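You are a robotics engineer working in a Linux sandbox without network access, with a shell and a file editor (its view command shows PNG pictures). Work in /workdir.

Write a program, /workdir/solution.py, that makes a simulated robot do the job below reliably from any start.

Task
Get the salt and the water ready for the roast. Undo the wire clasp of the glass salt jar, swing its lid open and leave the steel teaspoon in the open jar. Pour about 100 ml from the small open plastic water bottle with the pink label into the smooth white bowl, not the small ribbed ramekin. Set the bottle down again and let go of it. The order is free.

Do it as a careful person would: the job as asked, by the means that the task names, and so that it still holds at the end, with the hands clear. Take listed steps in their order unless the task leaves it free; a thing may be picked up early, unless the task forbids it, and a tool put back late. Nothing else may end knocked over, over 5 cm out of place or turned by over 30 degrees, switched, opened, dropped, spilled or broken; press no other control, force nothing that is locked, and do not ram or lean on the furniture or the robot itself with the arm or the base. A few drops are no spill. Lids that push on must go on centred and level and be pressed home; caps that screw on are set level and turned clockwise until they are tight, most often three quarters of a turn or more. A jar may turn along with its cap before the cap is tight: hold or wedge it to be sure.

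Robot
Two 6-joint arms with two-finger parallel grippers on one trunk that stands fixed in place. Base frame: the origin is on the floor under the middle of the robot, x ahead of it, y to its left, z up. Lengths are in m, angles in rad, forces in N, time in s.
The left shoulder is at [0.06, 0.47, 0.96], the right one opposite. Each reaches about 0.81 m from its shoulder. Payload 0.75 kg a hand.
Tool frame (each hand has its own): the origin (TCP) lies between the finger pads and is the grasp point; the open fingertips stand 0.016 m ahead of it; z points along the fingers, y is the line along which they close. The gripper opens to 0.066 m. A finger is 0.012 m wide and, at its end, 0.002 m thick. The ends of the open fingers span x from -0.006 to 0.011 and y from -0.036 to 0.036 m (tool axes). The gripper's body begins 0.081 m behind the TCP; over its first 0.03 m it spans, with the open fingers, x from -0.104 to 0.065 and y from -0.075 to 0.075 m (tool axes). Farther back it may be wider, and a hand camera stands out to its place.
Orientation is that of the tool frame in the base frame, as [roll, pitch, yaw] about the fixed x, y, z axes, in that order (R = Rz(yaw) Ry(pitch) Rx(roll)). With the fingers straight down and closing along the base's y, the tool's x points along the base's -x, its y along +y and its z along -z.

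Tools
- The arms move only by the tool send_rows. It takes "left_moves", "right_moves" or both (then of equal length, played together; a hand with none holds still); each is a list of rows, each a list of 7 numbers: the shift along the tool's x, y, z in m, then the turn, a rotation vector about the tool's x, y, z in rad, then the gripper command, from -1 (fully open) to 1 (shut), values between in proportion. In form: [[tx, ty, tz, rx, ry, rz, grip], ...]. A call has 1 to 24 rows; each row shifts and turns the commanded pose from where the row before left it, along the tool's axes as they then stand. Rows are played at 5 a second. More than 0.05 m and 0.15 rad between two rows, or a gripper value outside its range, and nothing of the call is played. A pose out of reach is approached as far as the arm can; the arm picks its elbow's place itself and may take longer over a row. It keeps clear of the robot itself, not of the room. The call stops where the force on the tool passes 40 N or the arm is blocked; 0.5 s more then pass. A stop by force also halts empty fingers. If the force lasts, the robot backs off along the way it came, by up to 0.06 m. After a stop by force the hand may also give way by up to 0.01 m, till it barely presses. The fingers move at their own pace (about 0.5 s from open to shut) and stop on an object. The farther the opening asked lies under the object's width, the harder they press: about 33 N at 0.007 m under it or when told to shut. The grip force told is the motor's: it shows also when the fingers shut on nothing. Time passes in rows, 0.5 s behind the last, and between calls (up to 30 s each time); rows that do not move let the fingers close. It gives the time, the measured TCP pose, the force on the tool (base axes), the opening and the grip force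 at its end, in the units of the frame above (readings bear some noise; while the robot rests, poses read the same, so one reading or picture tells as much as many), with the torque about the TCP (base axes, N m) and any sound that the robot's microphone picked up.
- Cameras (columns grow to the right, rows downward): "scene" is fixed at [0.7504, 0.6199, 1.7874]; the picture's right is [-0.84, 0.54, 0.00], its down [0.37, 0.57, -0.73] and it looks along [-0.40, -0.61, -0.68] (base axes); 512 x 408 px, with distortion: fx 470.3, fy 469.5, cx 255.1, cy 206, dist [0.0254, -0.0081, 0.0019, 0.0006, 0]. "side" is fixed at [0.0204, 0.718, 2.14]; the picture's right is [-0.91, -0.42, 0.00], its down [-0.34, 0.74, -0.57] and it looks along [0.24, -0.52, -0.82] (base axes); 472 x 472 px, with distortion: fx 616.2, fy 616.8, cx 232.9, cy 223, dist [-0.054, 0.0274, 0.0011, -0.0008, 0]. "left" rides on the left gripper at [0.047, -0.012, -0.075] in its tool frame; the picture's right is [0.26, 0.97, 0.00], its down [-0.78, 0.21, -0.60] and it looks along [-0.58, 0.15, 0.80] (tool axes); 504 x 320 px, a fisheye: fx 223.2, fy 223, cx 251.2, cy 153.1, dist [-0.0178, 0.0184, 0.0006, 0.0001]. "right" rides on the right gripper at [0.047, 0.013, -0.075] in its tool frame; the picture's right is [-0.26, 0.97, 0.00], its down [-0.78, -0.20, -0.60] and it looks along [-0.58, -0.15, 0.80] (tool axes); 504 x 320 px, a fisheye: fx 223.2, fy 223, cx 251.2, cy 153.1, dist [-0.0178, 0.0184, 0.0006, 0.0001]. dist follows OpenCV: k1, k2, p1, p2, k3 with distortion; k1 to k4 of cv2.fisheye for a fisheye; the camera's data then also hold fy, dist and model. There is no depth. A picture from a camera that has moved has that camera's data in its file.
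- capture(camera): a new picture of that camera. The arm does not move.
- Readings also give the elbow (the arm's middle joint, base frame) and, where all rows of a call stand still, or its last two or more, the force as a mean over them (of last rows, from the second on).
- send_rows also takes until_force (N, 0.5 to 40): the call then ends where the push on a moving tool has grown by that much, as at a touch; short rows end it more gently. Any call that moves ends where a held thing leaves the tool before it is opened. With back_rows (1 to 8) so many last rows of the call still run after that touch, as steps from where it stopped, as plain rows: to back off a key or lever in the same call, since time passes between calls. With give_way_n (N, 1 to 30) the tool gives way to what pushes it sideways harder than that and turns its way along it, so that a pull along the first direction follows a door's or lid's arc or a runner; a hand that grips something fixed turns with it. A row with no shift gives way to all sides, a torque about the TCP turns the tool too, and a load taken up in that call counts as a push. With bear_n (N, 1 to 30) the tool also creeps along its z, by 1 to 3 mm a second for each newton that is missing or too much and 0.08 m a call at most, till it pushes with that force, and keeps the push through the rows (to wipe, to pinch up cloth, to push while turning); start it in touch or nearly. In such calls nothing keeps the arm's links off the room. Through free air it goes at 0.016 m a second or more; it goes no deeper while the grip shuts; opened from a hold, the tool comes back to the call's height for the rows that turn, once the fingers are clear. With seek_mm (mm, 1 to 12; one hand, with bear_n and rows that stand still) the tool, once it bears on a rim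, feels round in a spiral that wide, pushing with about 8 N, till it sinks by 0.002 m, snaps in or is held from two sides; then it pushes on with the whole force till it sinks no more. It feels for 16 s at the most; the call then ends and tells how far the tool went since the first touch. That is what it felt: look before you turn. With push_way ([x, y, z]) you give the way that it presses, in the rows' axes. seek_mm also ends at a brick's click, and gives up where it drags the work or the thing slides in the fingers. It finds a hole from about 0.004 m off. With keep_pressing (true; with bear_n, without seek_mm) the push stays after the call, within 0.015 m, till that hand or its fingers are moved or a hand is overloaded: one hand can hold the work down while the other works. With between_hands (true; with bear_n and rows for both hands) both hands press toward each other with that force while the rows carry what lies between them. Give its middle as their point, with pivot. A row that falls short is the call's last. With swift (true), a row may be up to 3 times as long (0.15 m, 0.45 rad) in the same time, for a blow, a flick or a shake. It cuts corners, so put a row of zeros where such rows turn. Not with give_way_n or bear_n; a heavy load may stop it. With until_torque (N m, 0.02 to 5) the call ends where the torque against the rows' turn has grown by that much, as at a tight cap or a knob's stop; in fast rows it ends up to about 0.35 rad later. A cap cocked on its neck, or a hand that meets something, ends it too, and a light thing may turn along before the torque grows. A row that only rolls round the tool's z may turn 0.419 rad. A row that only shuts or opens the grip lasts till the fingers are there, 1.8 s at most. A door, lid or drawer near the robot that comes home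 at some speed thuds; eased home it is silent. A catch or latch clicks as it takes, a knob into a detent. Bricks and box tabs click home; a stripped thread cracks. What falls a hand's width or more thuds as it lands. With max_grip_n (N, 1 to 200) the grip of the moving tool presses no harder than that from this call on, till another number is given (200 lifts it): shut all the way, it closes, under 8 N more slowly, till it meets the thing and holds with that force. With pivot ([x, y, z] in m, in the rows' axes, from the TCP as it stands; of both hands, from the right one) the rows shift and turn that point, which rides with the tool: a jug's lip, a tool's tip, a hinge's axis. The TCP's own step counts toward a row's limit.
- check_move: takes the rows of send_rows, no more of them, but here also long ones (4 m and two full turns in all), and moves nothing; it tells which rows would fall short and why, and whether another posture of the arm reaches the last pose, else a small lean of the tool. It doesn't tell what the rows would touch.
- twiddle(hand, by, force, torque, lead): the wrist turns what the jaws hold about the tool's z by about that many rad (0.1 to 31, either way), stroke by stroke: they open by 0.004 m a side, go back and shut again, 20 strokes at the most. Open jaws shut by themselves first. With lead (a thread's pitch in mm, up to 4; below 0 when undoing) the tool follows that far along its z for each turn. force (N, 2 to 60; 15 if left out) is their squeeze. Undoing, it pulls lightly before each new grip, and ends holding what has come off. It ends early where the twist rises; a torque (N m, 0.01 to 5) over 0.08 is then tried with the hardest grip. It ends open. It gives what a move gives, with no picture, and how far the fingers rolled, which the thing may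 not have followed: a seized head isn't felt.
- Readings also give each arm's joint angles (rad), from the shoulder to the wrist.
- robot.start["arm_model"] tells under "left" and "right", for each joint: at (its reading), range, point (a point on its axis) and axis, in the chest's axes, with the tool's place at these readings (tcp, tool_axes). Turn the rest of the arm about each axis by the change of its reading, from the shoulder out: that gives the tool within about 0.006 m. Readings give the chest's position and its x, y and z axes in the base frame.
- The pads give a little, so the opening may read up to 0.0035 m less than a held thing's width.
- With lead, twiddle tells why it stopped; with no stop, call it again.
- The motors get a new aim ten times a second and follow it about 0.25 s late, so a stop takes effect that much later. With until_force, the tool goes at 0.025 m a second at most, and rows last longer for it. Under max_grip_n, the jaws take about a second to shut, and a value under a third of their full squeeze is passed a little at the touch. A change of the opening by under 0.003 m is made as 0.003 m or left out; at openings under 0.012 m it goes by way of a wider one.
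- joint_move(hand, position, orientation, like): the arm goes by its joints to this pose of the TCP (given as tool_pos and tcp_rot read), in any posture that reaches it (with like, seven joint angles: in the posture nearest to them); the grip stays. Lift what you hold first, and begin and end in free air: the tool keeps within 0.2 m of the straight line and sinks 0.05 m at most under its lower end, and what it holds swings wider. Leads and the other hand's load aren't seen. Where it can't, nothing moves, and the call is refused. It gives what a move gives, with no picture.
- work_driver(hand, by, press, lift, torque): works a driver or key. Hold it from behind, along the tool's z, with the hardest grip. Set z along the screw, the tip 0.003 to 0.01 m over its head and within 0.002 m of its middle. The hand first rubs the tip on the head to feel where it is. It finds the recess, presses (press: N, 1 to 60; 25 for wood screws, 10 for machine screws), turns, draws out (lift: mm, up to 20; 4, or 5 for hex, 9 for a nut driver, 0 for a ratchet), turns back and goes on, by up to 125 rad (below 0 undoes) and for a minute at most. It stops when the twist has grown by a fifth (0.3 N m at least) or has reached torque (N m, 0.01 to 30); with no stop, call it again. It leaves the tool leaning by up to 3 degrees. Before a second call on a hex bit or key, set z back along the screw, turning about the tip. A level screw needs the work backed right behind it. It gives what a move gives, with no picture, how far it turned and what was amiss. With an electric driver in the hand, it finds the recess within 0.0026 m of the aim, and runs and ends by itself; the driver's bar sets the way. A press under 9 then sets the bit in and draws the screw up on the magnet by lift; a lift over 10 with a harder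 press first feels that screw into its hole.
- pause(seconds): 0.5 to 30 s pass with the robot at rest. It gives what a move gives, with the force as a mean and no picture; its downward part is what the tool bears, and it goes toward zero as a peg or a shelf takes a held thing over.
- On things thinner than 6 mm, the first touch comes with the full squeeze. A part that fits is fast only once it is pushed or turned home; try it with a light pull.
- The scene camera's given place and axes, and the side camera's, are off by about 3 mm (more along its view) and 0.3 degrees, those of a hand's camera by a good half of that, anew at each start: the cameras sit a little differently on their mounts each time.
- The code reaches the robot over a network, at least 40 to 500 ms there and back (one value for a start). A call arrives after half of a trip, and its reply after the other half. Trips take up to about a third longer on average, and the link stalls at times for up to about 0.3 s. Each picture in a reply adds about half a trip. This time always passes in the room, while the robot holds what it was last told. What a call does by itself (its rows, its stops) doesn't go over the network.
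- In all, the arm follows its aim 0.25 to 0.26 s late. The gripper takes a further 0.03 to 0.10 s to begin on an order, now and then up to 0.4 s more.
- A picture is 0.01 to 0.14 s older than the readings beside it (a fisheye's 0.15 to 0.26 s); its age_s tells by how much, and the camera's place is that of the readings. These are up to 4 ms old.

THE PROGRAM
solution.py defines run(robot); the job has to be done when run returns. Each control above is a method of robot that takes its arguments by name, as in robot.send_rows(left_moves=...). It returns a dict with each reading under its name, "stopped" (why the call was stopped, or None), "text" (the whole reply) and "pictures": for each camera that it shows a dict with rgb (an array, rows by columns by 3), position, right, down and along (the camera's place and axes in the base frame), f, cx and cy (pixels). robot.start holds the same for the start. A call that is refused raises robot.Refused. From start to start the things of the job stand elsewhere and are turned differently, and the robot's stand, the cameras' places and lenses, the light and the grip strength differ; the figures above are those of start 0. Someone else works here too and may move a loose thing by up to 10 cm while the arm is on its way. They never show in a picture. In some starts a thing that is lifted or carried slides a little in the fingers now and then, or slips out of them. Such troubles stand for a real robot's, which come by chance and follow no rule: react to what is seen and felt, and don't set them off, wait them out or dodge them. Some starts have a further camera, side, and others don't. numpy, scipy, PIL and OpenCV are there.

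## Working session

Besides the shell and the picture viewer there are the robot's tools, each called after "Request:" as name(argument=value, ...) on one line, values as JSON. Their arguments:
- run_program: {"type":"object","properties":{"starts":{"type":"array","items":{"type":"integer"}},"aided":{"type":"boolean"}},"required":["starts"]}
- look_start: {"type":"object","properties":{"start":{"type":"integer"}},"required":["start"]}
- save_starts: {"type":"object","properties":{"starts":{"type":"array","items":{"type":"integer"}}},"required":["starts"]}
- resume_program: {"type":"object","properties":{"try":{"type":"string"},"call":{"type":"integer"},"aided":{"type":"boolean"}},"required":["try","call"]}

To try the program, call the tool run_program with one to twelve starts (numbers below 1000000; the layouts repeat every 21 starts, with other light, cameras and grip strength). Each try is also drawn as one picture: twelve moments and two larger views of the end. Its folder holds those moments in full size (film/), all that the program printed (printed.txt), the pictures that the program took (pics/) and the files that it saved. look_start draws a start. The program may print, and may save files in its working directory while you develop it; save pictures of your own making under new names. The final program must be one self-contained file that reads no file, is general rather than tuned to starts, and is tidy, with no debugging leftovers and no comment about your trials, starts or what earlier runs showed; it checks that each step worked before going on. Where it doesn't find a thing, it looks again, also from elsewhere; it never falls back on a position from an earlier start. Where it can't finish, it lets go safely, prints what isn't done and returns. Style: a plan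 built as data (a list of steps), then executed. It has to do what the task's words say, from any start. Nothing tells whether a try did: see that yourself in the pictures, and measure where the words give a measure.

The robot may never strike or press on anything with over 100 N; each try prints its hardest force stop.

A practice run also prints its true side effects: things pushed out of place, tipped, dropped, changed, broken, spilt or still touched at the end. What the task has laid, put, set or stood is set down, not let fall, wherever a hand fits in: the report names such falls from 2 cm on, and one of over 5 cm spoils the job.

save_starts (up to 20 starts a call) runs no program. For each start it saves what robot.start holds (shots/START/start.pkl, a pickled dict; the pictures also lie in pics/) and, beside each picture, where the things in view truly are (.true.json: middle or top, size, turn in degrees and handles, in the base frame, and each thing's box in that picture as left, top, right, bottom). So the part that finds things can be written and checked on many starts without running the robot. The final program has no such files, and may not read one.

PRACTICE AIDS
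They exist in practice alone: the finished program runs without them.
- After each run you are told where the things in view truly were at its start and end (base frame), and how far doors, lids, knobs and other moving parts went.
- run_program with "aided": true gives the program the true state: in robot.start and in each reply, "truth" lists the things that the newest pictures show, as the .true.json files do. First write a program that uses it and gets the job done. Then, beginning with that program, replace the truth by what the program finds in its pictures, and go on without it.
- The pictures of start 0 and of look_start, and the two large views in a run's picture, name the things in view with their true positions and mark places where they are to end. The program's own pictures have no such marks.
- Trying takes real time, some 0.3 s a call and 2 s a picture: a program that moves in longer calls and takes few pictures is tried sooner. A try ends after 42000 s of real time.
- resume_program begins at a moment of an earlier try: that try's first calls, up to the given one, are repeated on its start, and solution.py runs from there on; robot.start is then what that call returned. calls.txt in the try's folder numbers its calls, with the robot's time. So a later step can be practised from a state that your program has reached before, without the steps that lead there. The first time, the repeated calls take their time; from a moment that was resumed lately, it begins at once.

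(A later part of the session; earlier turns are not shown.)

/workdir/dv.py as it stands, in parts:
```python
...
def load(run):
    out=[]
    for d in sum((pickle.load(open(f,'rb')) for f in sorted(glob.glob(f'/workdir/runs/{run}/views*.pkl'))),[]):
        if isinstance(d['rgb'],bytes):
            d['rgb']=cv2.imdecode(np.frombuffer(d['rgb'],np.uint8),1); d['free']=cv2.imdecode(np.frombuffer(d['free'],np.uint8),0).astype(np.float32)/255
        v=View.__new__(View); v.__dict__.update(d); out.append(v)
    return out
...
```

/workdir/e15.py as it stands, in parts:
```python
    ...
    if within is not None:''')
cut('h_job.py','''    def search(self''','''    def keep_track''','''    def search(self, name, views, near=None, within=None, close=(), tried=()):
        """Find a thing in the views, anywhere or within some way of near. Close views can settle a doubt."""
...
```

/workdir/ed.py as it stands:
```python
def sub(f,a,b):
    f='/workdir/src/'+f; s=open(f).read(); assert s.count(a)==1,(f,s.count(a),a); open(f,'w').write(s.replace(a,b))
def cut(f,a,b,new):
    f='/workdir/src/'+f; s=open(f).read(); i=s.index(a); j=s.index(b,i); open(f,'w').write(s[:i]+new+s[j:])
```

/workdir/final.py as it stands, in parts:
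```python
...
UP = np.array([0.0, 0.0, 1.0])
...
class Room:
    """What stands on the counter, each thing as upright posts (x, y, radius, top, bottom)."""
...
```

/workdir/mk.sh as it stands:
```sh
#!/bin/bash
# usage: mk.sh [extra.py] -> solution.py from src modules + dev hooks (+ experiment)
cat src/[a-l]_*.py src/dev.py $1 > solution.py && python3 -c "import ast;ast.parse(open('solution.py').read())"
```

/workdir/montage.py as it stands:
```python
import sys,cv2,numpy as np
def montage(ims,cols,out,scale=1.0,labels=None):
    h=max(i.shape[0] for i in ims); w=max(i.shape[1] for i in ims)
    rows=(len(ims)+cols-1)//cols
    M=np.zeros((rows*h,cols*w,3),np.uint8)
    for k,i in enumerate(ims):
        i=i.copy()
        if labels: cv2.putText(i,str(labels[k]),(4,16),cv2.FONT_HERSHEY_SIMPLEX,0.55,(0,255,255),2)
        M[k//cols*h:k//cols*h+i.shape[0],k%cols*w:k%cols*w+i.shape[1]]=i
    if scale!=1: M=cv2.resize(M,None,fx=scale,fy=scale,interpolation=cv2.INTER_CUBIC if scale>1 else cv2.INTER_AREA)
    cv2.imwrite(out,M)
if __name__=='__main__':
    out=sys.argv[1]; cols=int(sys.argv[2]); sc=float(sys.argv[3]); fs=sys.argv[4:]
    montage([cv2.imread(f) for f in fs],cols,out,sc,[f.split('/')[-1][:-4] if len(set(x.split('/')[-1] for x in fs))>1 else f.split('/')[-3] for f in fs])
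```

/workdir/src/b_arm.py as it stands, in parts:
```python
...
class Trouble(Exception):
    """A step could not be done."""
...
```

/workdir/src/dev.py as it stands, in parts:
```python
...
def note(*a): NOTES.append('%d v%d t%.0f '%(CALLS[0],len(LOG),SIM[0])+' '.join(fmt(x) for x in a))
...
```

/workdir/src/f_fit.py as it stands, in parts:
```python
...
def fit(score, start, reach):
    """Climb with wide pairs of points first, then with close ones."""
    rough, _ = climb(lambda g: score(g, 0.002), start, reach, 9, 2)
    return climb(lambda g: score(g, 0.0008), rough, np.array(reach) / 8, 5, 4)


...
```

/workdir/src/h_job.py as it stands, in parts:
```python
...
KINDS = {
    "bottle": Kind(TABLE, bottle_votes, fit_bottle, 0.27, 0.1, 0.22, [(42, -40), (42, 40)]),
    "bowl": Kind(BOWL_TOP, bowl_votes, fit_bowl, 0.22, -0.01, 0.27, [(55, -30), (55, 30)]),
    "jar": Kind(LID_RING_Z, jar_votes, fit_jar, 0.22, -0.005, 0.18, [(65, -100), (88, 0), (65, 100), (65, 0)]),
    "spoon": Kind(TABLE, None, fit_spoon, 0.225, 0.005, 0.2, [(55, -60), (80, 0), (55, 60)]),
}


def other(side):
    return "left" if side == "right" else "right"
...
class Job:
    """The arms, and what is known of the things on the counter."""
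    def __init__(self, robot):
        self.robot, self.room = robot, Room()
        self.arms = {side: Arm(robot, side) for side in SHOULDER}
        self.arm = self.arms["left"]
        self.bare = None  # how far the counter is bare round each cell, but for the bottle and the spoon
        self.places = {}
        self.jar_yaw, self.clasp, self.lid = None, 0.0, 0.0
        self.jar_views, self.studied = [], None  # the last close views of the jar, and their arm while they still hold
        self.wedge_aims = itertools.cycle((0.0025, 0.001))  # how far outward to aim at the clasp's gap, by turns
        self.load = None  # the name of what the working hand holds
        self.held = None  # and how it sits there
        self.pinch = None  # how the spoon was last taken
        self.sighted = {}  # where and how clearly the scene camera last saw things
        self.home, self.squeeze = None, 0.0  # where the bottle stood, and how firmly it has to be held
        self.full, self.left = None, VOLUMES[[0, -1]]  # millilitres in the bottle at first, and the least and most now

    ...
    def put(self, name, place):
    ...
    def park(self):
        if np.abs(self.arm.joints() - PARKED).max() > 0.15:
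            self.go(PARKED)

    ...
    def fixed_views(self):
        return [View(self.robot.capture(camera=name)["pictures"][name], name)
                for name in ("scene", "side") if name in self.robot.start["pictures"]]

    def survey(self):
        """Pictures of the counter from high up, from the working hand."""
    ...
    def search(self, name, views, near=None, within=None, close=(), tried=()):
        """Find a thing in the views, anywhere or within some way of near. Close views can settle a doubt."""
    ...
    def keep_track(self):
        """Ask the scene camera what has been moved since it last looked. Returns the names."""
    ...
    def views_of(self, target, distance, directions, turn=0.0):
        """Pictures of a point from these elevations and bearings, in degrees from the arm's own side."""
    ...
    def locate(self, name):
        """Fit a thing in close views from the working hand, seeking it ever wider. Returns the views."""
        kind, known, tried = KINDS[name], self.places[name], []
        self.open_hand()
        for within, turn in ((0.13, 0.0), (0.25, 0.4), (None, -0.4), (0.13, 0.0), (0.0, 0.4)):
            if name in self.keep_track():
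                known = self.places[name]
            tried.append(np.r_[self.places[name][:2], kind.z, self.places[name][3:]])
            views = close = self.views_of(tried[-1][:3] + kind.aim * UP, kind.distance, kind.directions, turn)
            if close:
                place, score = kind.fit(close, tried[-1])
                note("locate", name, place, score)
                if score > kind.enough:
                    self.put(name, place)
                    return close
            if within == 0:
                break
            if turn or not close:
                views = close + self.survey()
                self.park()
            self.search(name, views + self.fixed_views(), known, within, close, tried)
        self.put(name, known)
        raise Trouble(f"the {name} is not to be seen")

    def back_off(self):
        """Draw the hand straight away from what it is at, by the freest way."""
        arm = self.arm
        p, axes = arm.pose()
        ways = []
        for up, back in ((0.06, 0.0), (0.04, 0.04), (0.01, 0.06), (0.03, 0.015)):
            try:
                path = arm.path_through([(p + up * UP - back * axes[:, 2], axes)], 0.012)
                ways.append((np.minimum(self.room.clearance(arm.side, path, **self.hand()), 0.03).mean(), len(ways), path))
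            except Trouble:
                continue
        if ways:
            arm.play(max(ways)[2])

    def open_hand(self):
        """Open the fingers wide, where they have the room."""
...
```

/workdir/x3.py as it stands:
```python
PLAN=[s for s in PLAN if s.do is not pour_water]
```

```bash
cd /workdir; cat > e16.py <<'E'
from ed import *
cut('h_job.py','''        kind, known, tried = KINDS''','''    def back_off''','''        kind, known, tried, close = KINDS[name], self.places[name], self.tried[name], None
        self.open_hand()
        for within, turn in LOOKS if len(tried) < 2 * len(LOOKS) else ():
            if close is not None:
                far = self.survey() if len(tried) > 1 or not close else []
                if far:
                    self.park()
                self.search(name, close + far + self.fixed_views(), known, within, close, tried)
            if name in self.keep_track():
                known = self.places[name]
            tried.append(np.r_[self.places[name][:2], kind.z, self.places[name][3:]])
            close = self.views_of(tried[-1][:3] + kind.aim * UP, kind.distance, kind.directions, turn)
            place, score = kind.fit(close, tried[-1]) if close else (None, 0.0)
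            note("locate", name, place, score)
            if score > kind.enough:
                self.put(name, place)
                tried.clear()
                return close
        self.put(name, known)
        raise Trouble(f"the {name} is not to be seen")

''')
sub('h_job.py','''[(55, -60), (80, 0), (55, 60)]),
}
''','''[(55, -60), (80, 0), (55, 60)]),
}
# Look after look, how far from its last place a thing is sought, and how far aside the hand goes to see it.
LOOKS = [(0.0, 0.0), (0.13, 0.4), (0.25, -0.4), (None, 0.0)]
''')
sub('h_job.py','''        self.places = {}
''','''        self.places, self.tried = {}, {name: [] for name in KINDS}  # where things are, and where they were sought in vain
''')
E
python3 e16.py; cat src/i_water.py; cat tidy.py
```

```text
# ---------------------------------------------------------------- the water

WANTED, NEAR_ENOUGH = 100.0, 7.0
SQUEEZES = (18.0, 21.0)  # the thin bottle bears little more
BOTTLE_GAPS, LONGEST_SLIDE = (0.044, 0.059), 0.016
READING_TILTS = degrees(25, 35, 45, 55)


def bottle_spots(job):
    """Bare spots for the bottle, each with a cost for standing near the jar, the spoon or the bowl."""
    spots = [at_height(spot, TABLE) for spot in GRID[::10, ::10][job.bare[::10, ::10] > 0.042]]
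    others = np.vstack([v for k, v in job.room.things.items() if k not in ("bottle", "counter")]
                       + [posts(along_spoon(job.places["spoon"]), 0.015, TABLE + 0.2)])
    room = [apart(np.array([[*spot[:2], TABLE + 0.04, LABEL_RADIUS]]), others) for spot in spots]
    return [(20 * max(0.1 - r, 0), spot) for r, spot in zip(room, spots) if r > 0.016]


def plan_water(job):
    """The arm and the tilt of its grip for pouring, and a spot if the other arm is to stand the bottle there first."""
    foot = job.places["bottle"]

    @functools.cache
    def pouring(side, tilt):
        return plan_pour(job.room, side, job.places["bowl"], held_at(tilt)).cost

    @functools.cache
    def taking(side, tilt, *spot):
        return plan_bottle(job.room, side, np.array(spot), held_at(tilt)).cost

    def judge(how):
        side, tilt, spot = how
        stages = [(side, tilt, *foot)] if spot is None else [
            (other(side), GRIP_TILTS[1], *foot), (other(side), GRIP_TILTS[1], *spot), (side, tilt, *spot)]
        cost = pouring(side, tilt)
        for stage in stages:
            cost += taking(*stage) if cost < np.inf else 0
        return cost, stages

    spots = [(0.0, None)] + [(0.6 + 0.2 * cost + np.linalg.norm(spot - foot), spot) for cost, spot in bottle_spots(job)]
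    return cheapest([(cost + abs(tilt - GRIP_TILTS[1]), (side, tilt, spot))
                     for side in job.arms for tilt in GRIP_TILTS for cost, spot in spots], judge)


def see_bottle(job):
    """See how the bottle sits in the hand now. Returns the picture and the fit."""
    view = job.arm.look()
    view.free[:] = 1
    held, score = fit_held(view, job.held)
    note("held", held.foot, held.axis, score)
    if score < 0.25 or job.arm.read("finger_gap") < BOTTLE_GAPS[0]:
        raise Trouble("the bottle has slipped")
    job.held = middle_of([held])
    return view, held


def middle_of(fits):
    """The usual seat of the bottle in these fits, square to the fingers."""
    axis = unit(np.median([held.axis for held in fits], 0) * [1, 0, 1])
    middle = np.median([held.foot + GRIP_HEIGHT * held.axis for held in fits], 0)
    return Held(middle - GRIP_HEIGHT * axis, axis)


def has_slid(held):
    return -held.foot @ held.axis > GRIP_HEIGHT + LONGEST_SLIDE or not STEEPEST_GRIP < grip_tilt(held) < FLATTEST_GRIP + 0.04


def same_seat(one, other):
    return abs((one.foot - other.foot) @ other.axis) < 0.004 and abs(grip_tilt(one) - grip_tilt(other)) < 0.08


def grasp_bottle(job, tilt, squeeze):
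    arm, held = job.arm, held_at(tilt)
    job.locate("bottle")
    plan = need(plan_bottle(job.room, arm.side, job.places["bottle"], held), "take the bottle")
    job.go(plan.path[0])
    for stage, reach in ((0, 0.016), (1, 0.006)):
        arm.move(*bottle_poses(held, job.places["bottle"], plan.how)[stage], step=0.012)
        foot, score = fit_bottle([arm.look()], job.places["bottle"], reach)
        note("bottle at hand", stage, foot, score)
        if score < 0.3:
            raise Trouble("the bottle is no longer where it was seen")
        job.put("bottle", foot)
    if job.home is None:
        job.home = foot
    _, (p, axes), raised = bottle_poses(held, foot, plan.how)
    arm.settle(p, axes)
    gap = arm.set_grip(SHUT, 8, max_grip_n=squeeze)
    note("gap", gap, arm.read("grasp_force"))
    if not BOTTLE_GAPS[0] < gap < BOTTLE_GAPS[1]:
        raise Trouble("the fingers have not got the bottle")
    p, axes = arm.pose()
    job.load, job.held = "bottle", Held((foot - p) @ axes * [1, 0, 1], unit(axes[2] * [1, 0, 1]))
    del job.room.things["bottle"]
    for pose in between(arm.target(), raised, 0.026, 1.0):
        arm.move(*pose, step=0.006, within=0.004)
        if has_slid(see_bottle(job)[1]):
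            return False
    if arm.pose()[0][2] < raised[0][2] - 0.02:
        lower_bottle(job, foot - 0.035 * heading(plan.how))
        raise Trouble("the arm cannot lift the bottle so far out")
    return True


def take_bottle(job, side, tilt):
    job.use(side)
    for squeeze in SQUEEZES:
        if grasp_bottle(job, tilt, max(squeeze, job.squeeze)):
            return
        job.squeeze = SQUEEZES[-1]
        lower_bottle(job, job.places["bottle"])
    raise Trouble("the bottle slides in the fingers")


def lower_bottle(job, foot):
    """From just over this spot, set the bottle on the counter, let go and see that it stands."""
    arm = job.arm
    azimuth = bearing(arm.target()[1][:, 2])
    (back, axes), (p, _), _ = bottle_poses(job.held, foot, azimuth)
    arm.follow([(p + 0.006 * UP, axes)], step=0.008)
    arm.learn()
    arm.follow([(p - 0.002 * UP, axes)], step=0.003, rest=2)
    arm.set_grip(OPEN, 5)
    job.load = None
    job.put("bottle", foot)
    job.sighted.pop("bottle", None)
    arm.move(back, axes, step=0.012, within=0.004)
    _, score = fit_bottle([arm.look()], foot, 0.016)
    note("stood", _, foot, score)
    if score < 0.3:
        raise Trouble("the bottle does not stand where it was set down")


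def stand_bottle(job, foot):
    plan = need(plan_bottle(job.room, job.arm.side, foot, job.held), "set the bottle down")
    job.go(plan.path[-1])
    for height in (0.04, 0.02):
        job.arm.move(*bottle_poses(job.held, foot + height * UP, plan.how)[1], step=0.012, within=0.003)
        see_bottle(job)
    lower_bottle(job, foot)


def set_bottle_down(job):
    if job.load != "bottle":
        return
    job.keep_track()
    side, spots = job.arm.side, [(0.5 + cost + np.linalg.norm(spot - job.home), spot) for cost, spot in bottle_spots(job)]
    spots.append((0.0, job.home))
    stand_bottle(job, need(cheapest(spots, lambda spot: plan_bottle(job.room, side, spot, job.held)[:2]),
                           "set the bottle down").how)


def fetch_bottle(job):
    """Get the bottle well seated in a hand that can pour from it."""
    if job.load == "bottle":
        if not has_slid(job.held) and plan_pour(job.room, job.arm.side, job.places["bowl"], job.held).path:
            return
        set_bottle_down(job)
    job.keep_track()
    side, tilt, spot = need(plan_water(job), "take the bottle and pour").how
    note("water plan", side, tilt, spot)
    if spot is not None:
        take_bottle(job, other(side), GRIP_TILTS[1])
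        stand_bottle(job, spot)
    job.use(side)
    job.locate("bowl")
    take_bottle(job, side, tilt)


class Pour:
    """The held bottle beside the bowl."""

    def __init__(self, job):
        self.job, self.arm = job, job.arm
        job.keep_track()
        plan = need(plan_pour(job.room, self.arm.side, job.places["bowl"], job.held), "pour")
        note("pour", plan.cost, plan.how, np.min(plan.path, 0)[2])
        job.go(plan.path[0])
        self.how = plan.how
        self.check()

    def check(self):
        if "bowl" in self.job.keep_track():
            raise Trouble("the bowl has been moved")

    def tilt_at(self, axes):
        return np.arccos(np.clip(axes[2] @ self.job.held.axis, -1, 1))

    def tip(self, tilt, **pace):
        start = self.tilt_at(self.arm.target()[1])
        tilts = np.linspace(start, tilt, 2 + int(abs(tilt - start) / 0.15))[1:]
        stopped = self.arm.follow([pour_pose(self.job.held, self.job.places["bowl"], self.how, t) for t in tilts], **pace)
        if stopped:
            raise Trouble(f"the pouring hand was stopped: {stopped}")

    def measure(self, tilts):
        """The millilitres in the bottle, from its water line at several tilts."""
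        lines = []
        for series in (tilts, tilts[::-1] + 0.08, tilts - 0.09):
            seen = []
            for tilt in series:
                self.tip(tilt, rest=4)
                self.arm.learn()
                seen.append(see_bottle(self.job))
            usual = middle_of([held for _, held in seen])
            seen = [(view, usual if same_seat(held, usual) else held) for view, held in seen]
            self.job.held = middle_of([seen[-1][1]])
            if has_slid(self.job.held):
                raise Trouble("the bottle has slid in the fingers")
            lines += [water_line(view, held, far) for view, held in seen for far in (False, True)]
            volume, margin = water_volume(lines, *self.job.left)
            note("water", volume, margin, [water_volume([line], *self.job.left)[0] for line in lines])
            if margin > 0.07:
                break
        if margin < 0.02:
            raise Trouble("the water line does not show")
        return volume

    def let_run(self, onset, tilt):
        """Tip slowly from where the water nears the lip, hold, and tip back. Returns the tool's axes when tipped."""
        self.tip(onset - 0.1)
        self.arm.learn()
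        self.tip(tilt, turn=0.012)
        axes = self.arm.target()[1]
        self.arm.play([], rest=24)
        note("tipped", np.degrees([tilt, self.tilt_at(self.arm.pose()[1])]))
        self.tip(READING_TILTS[-1])
        return axes


def pour_water(job):
    """Pour in stages, each aimed by the water line that the last one left."""
    job.studied = None
    fetch_bottle(job)
    pour = Pour(job)
    try:
        left = pour.measure(READING_TILTS)
        job.full = job.full or left
        goal, lag = job.full - WANTED, -0.01
        for _ in range(5):
            if left < goal + NEAR_ENOUGH:
                break
            pour.check()
            tilt = min(tilt_keeping(goal) + lag, STEEPEST_POUR)
            job.left = min(left - 8, water_kept(tilt + 0.09)), left + 8
            axes = pour.let_run(tilt_keeping(left), tilt)
            left = pour.measure(READING_TILTS[::-1])
            lag = np.clip(pour.tilt_at(axes) - tilt_keeping(left), -0.07, 0.08)
    finally:
        if job.arm.read("finger_gap") > BOTTLE_GAPS[0]:
            pour.tip(0.0)
    note("POURED", job.full, left, job.full - left)
    if left > goal + 2 * NEAR_ENOUGH:
        raise Trouble(f"only {job.full - left:.0f} ml have run out")
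    print(f"Poured {job.full - left:.0f} ml.")
"""src -> final.py without the note() lines; reports unused names"""
import glob,re,ast,collections
s=''.join(open(f).read() for f in sorted(glob.glob('/workdir/src/[a-l]_*.py')))
s=re.sub(r'^ *note\(.*\)\n','',s,flags=re.M)
assert 'note(' not in s
open('/workdir/final.py','w').write(s)
t=ast.parse(s); words=collections.Counter(re.findall(r'\w+',s))
names={n.id for n in ast.walk(t) if isinstance(n,ast.Name) and isinstance(n.ctx,ast.Store)}|{n.name for n in ast.walk(t) if isinstance(n,(ast.FunctionDef,ast.ClassDef))}|{n.attr for n in ast.walk(t) if isinstance(n,ast.Attribute) and isinstance(n.ctx,ast.Store)}|{(a.asname or a.name) for n in ast.walk(t) if isinstance(n,(ast.Import,ast.ImportFrom)) for a in n.names}
print('once:',[n for n in names if words[n]==1])
for f in ast.walk(t):
    if isinstance(f,ast.FunctionDef):
        st={n.id for n in ast.walk(f) if isinstance(n,ast.Name) and isinstance(n.ctx,ast.Store)}|{a.arg for a in f.args.args}; ld={n.id for n in ast.walk(f) if isinstance(n,ast.Name) and isinstance(n.ctx,ast.Load)}
        if st-ld-{'_','self'}: print('unused in',f.name,st-ld-{'_'})
print(len(s.split('\n')),'lines; longest',sorted(len(l) for l in s.split('\n'))[-8:], 'triple blanks',s.count('\n\n\n\n'))
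```

```bash
cd /workdir; ./mk.sh x3.py; python3 -c "import solution"; cat > t91.py <<'E'
from dv import *
V=load('036_start191'); job=Job.__new__(Job); job.room=Room(); job.places={}; job.lid=0; job.jar_yaw=None
near=np.array([.3813,.3748,.89,1.6]); job.search('spoon',V[76:81],near,.13,V[76:79],[near]); print(job.places)
for n in KINDS: job.search(n,V[:18])
print(job.places)
E
python3 t91.py
```

```text
{'spoon': array([0.332 , 0.322 , 0.89  , 1.8326])}
{'spoon': array([ 0.376 , -0.08  ,  0.89  ,  1.5708]), 'bottle': array([0.456, 0.166, 0.89 ]), 'bowl': array([ 0.682, -0.126,  0.959]), 'jar': array([ 0.458, -0.126,  1.036])}
```

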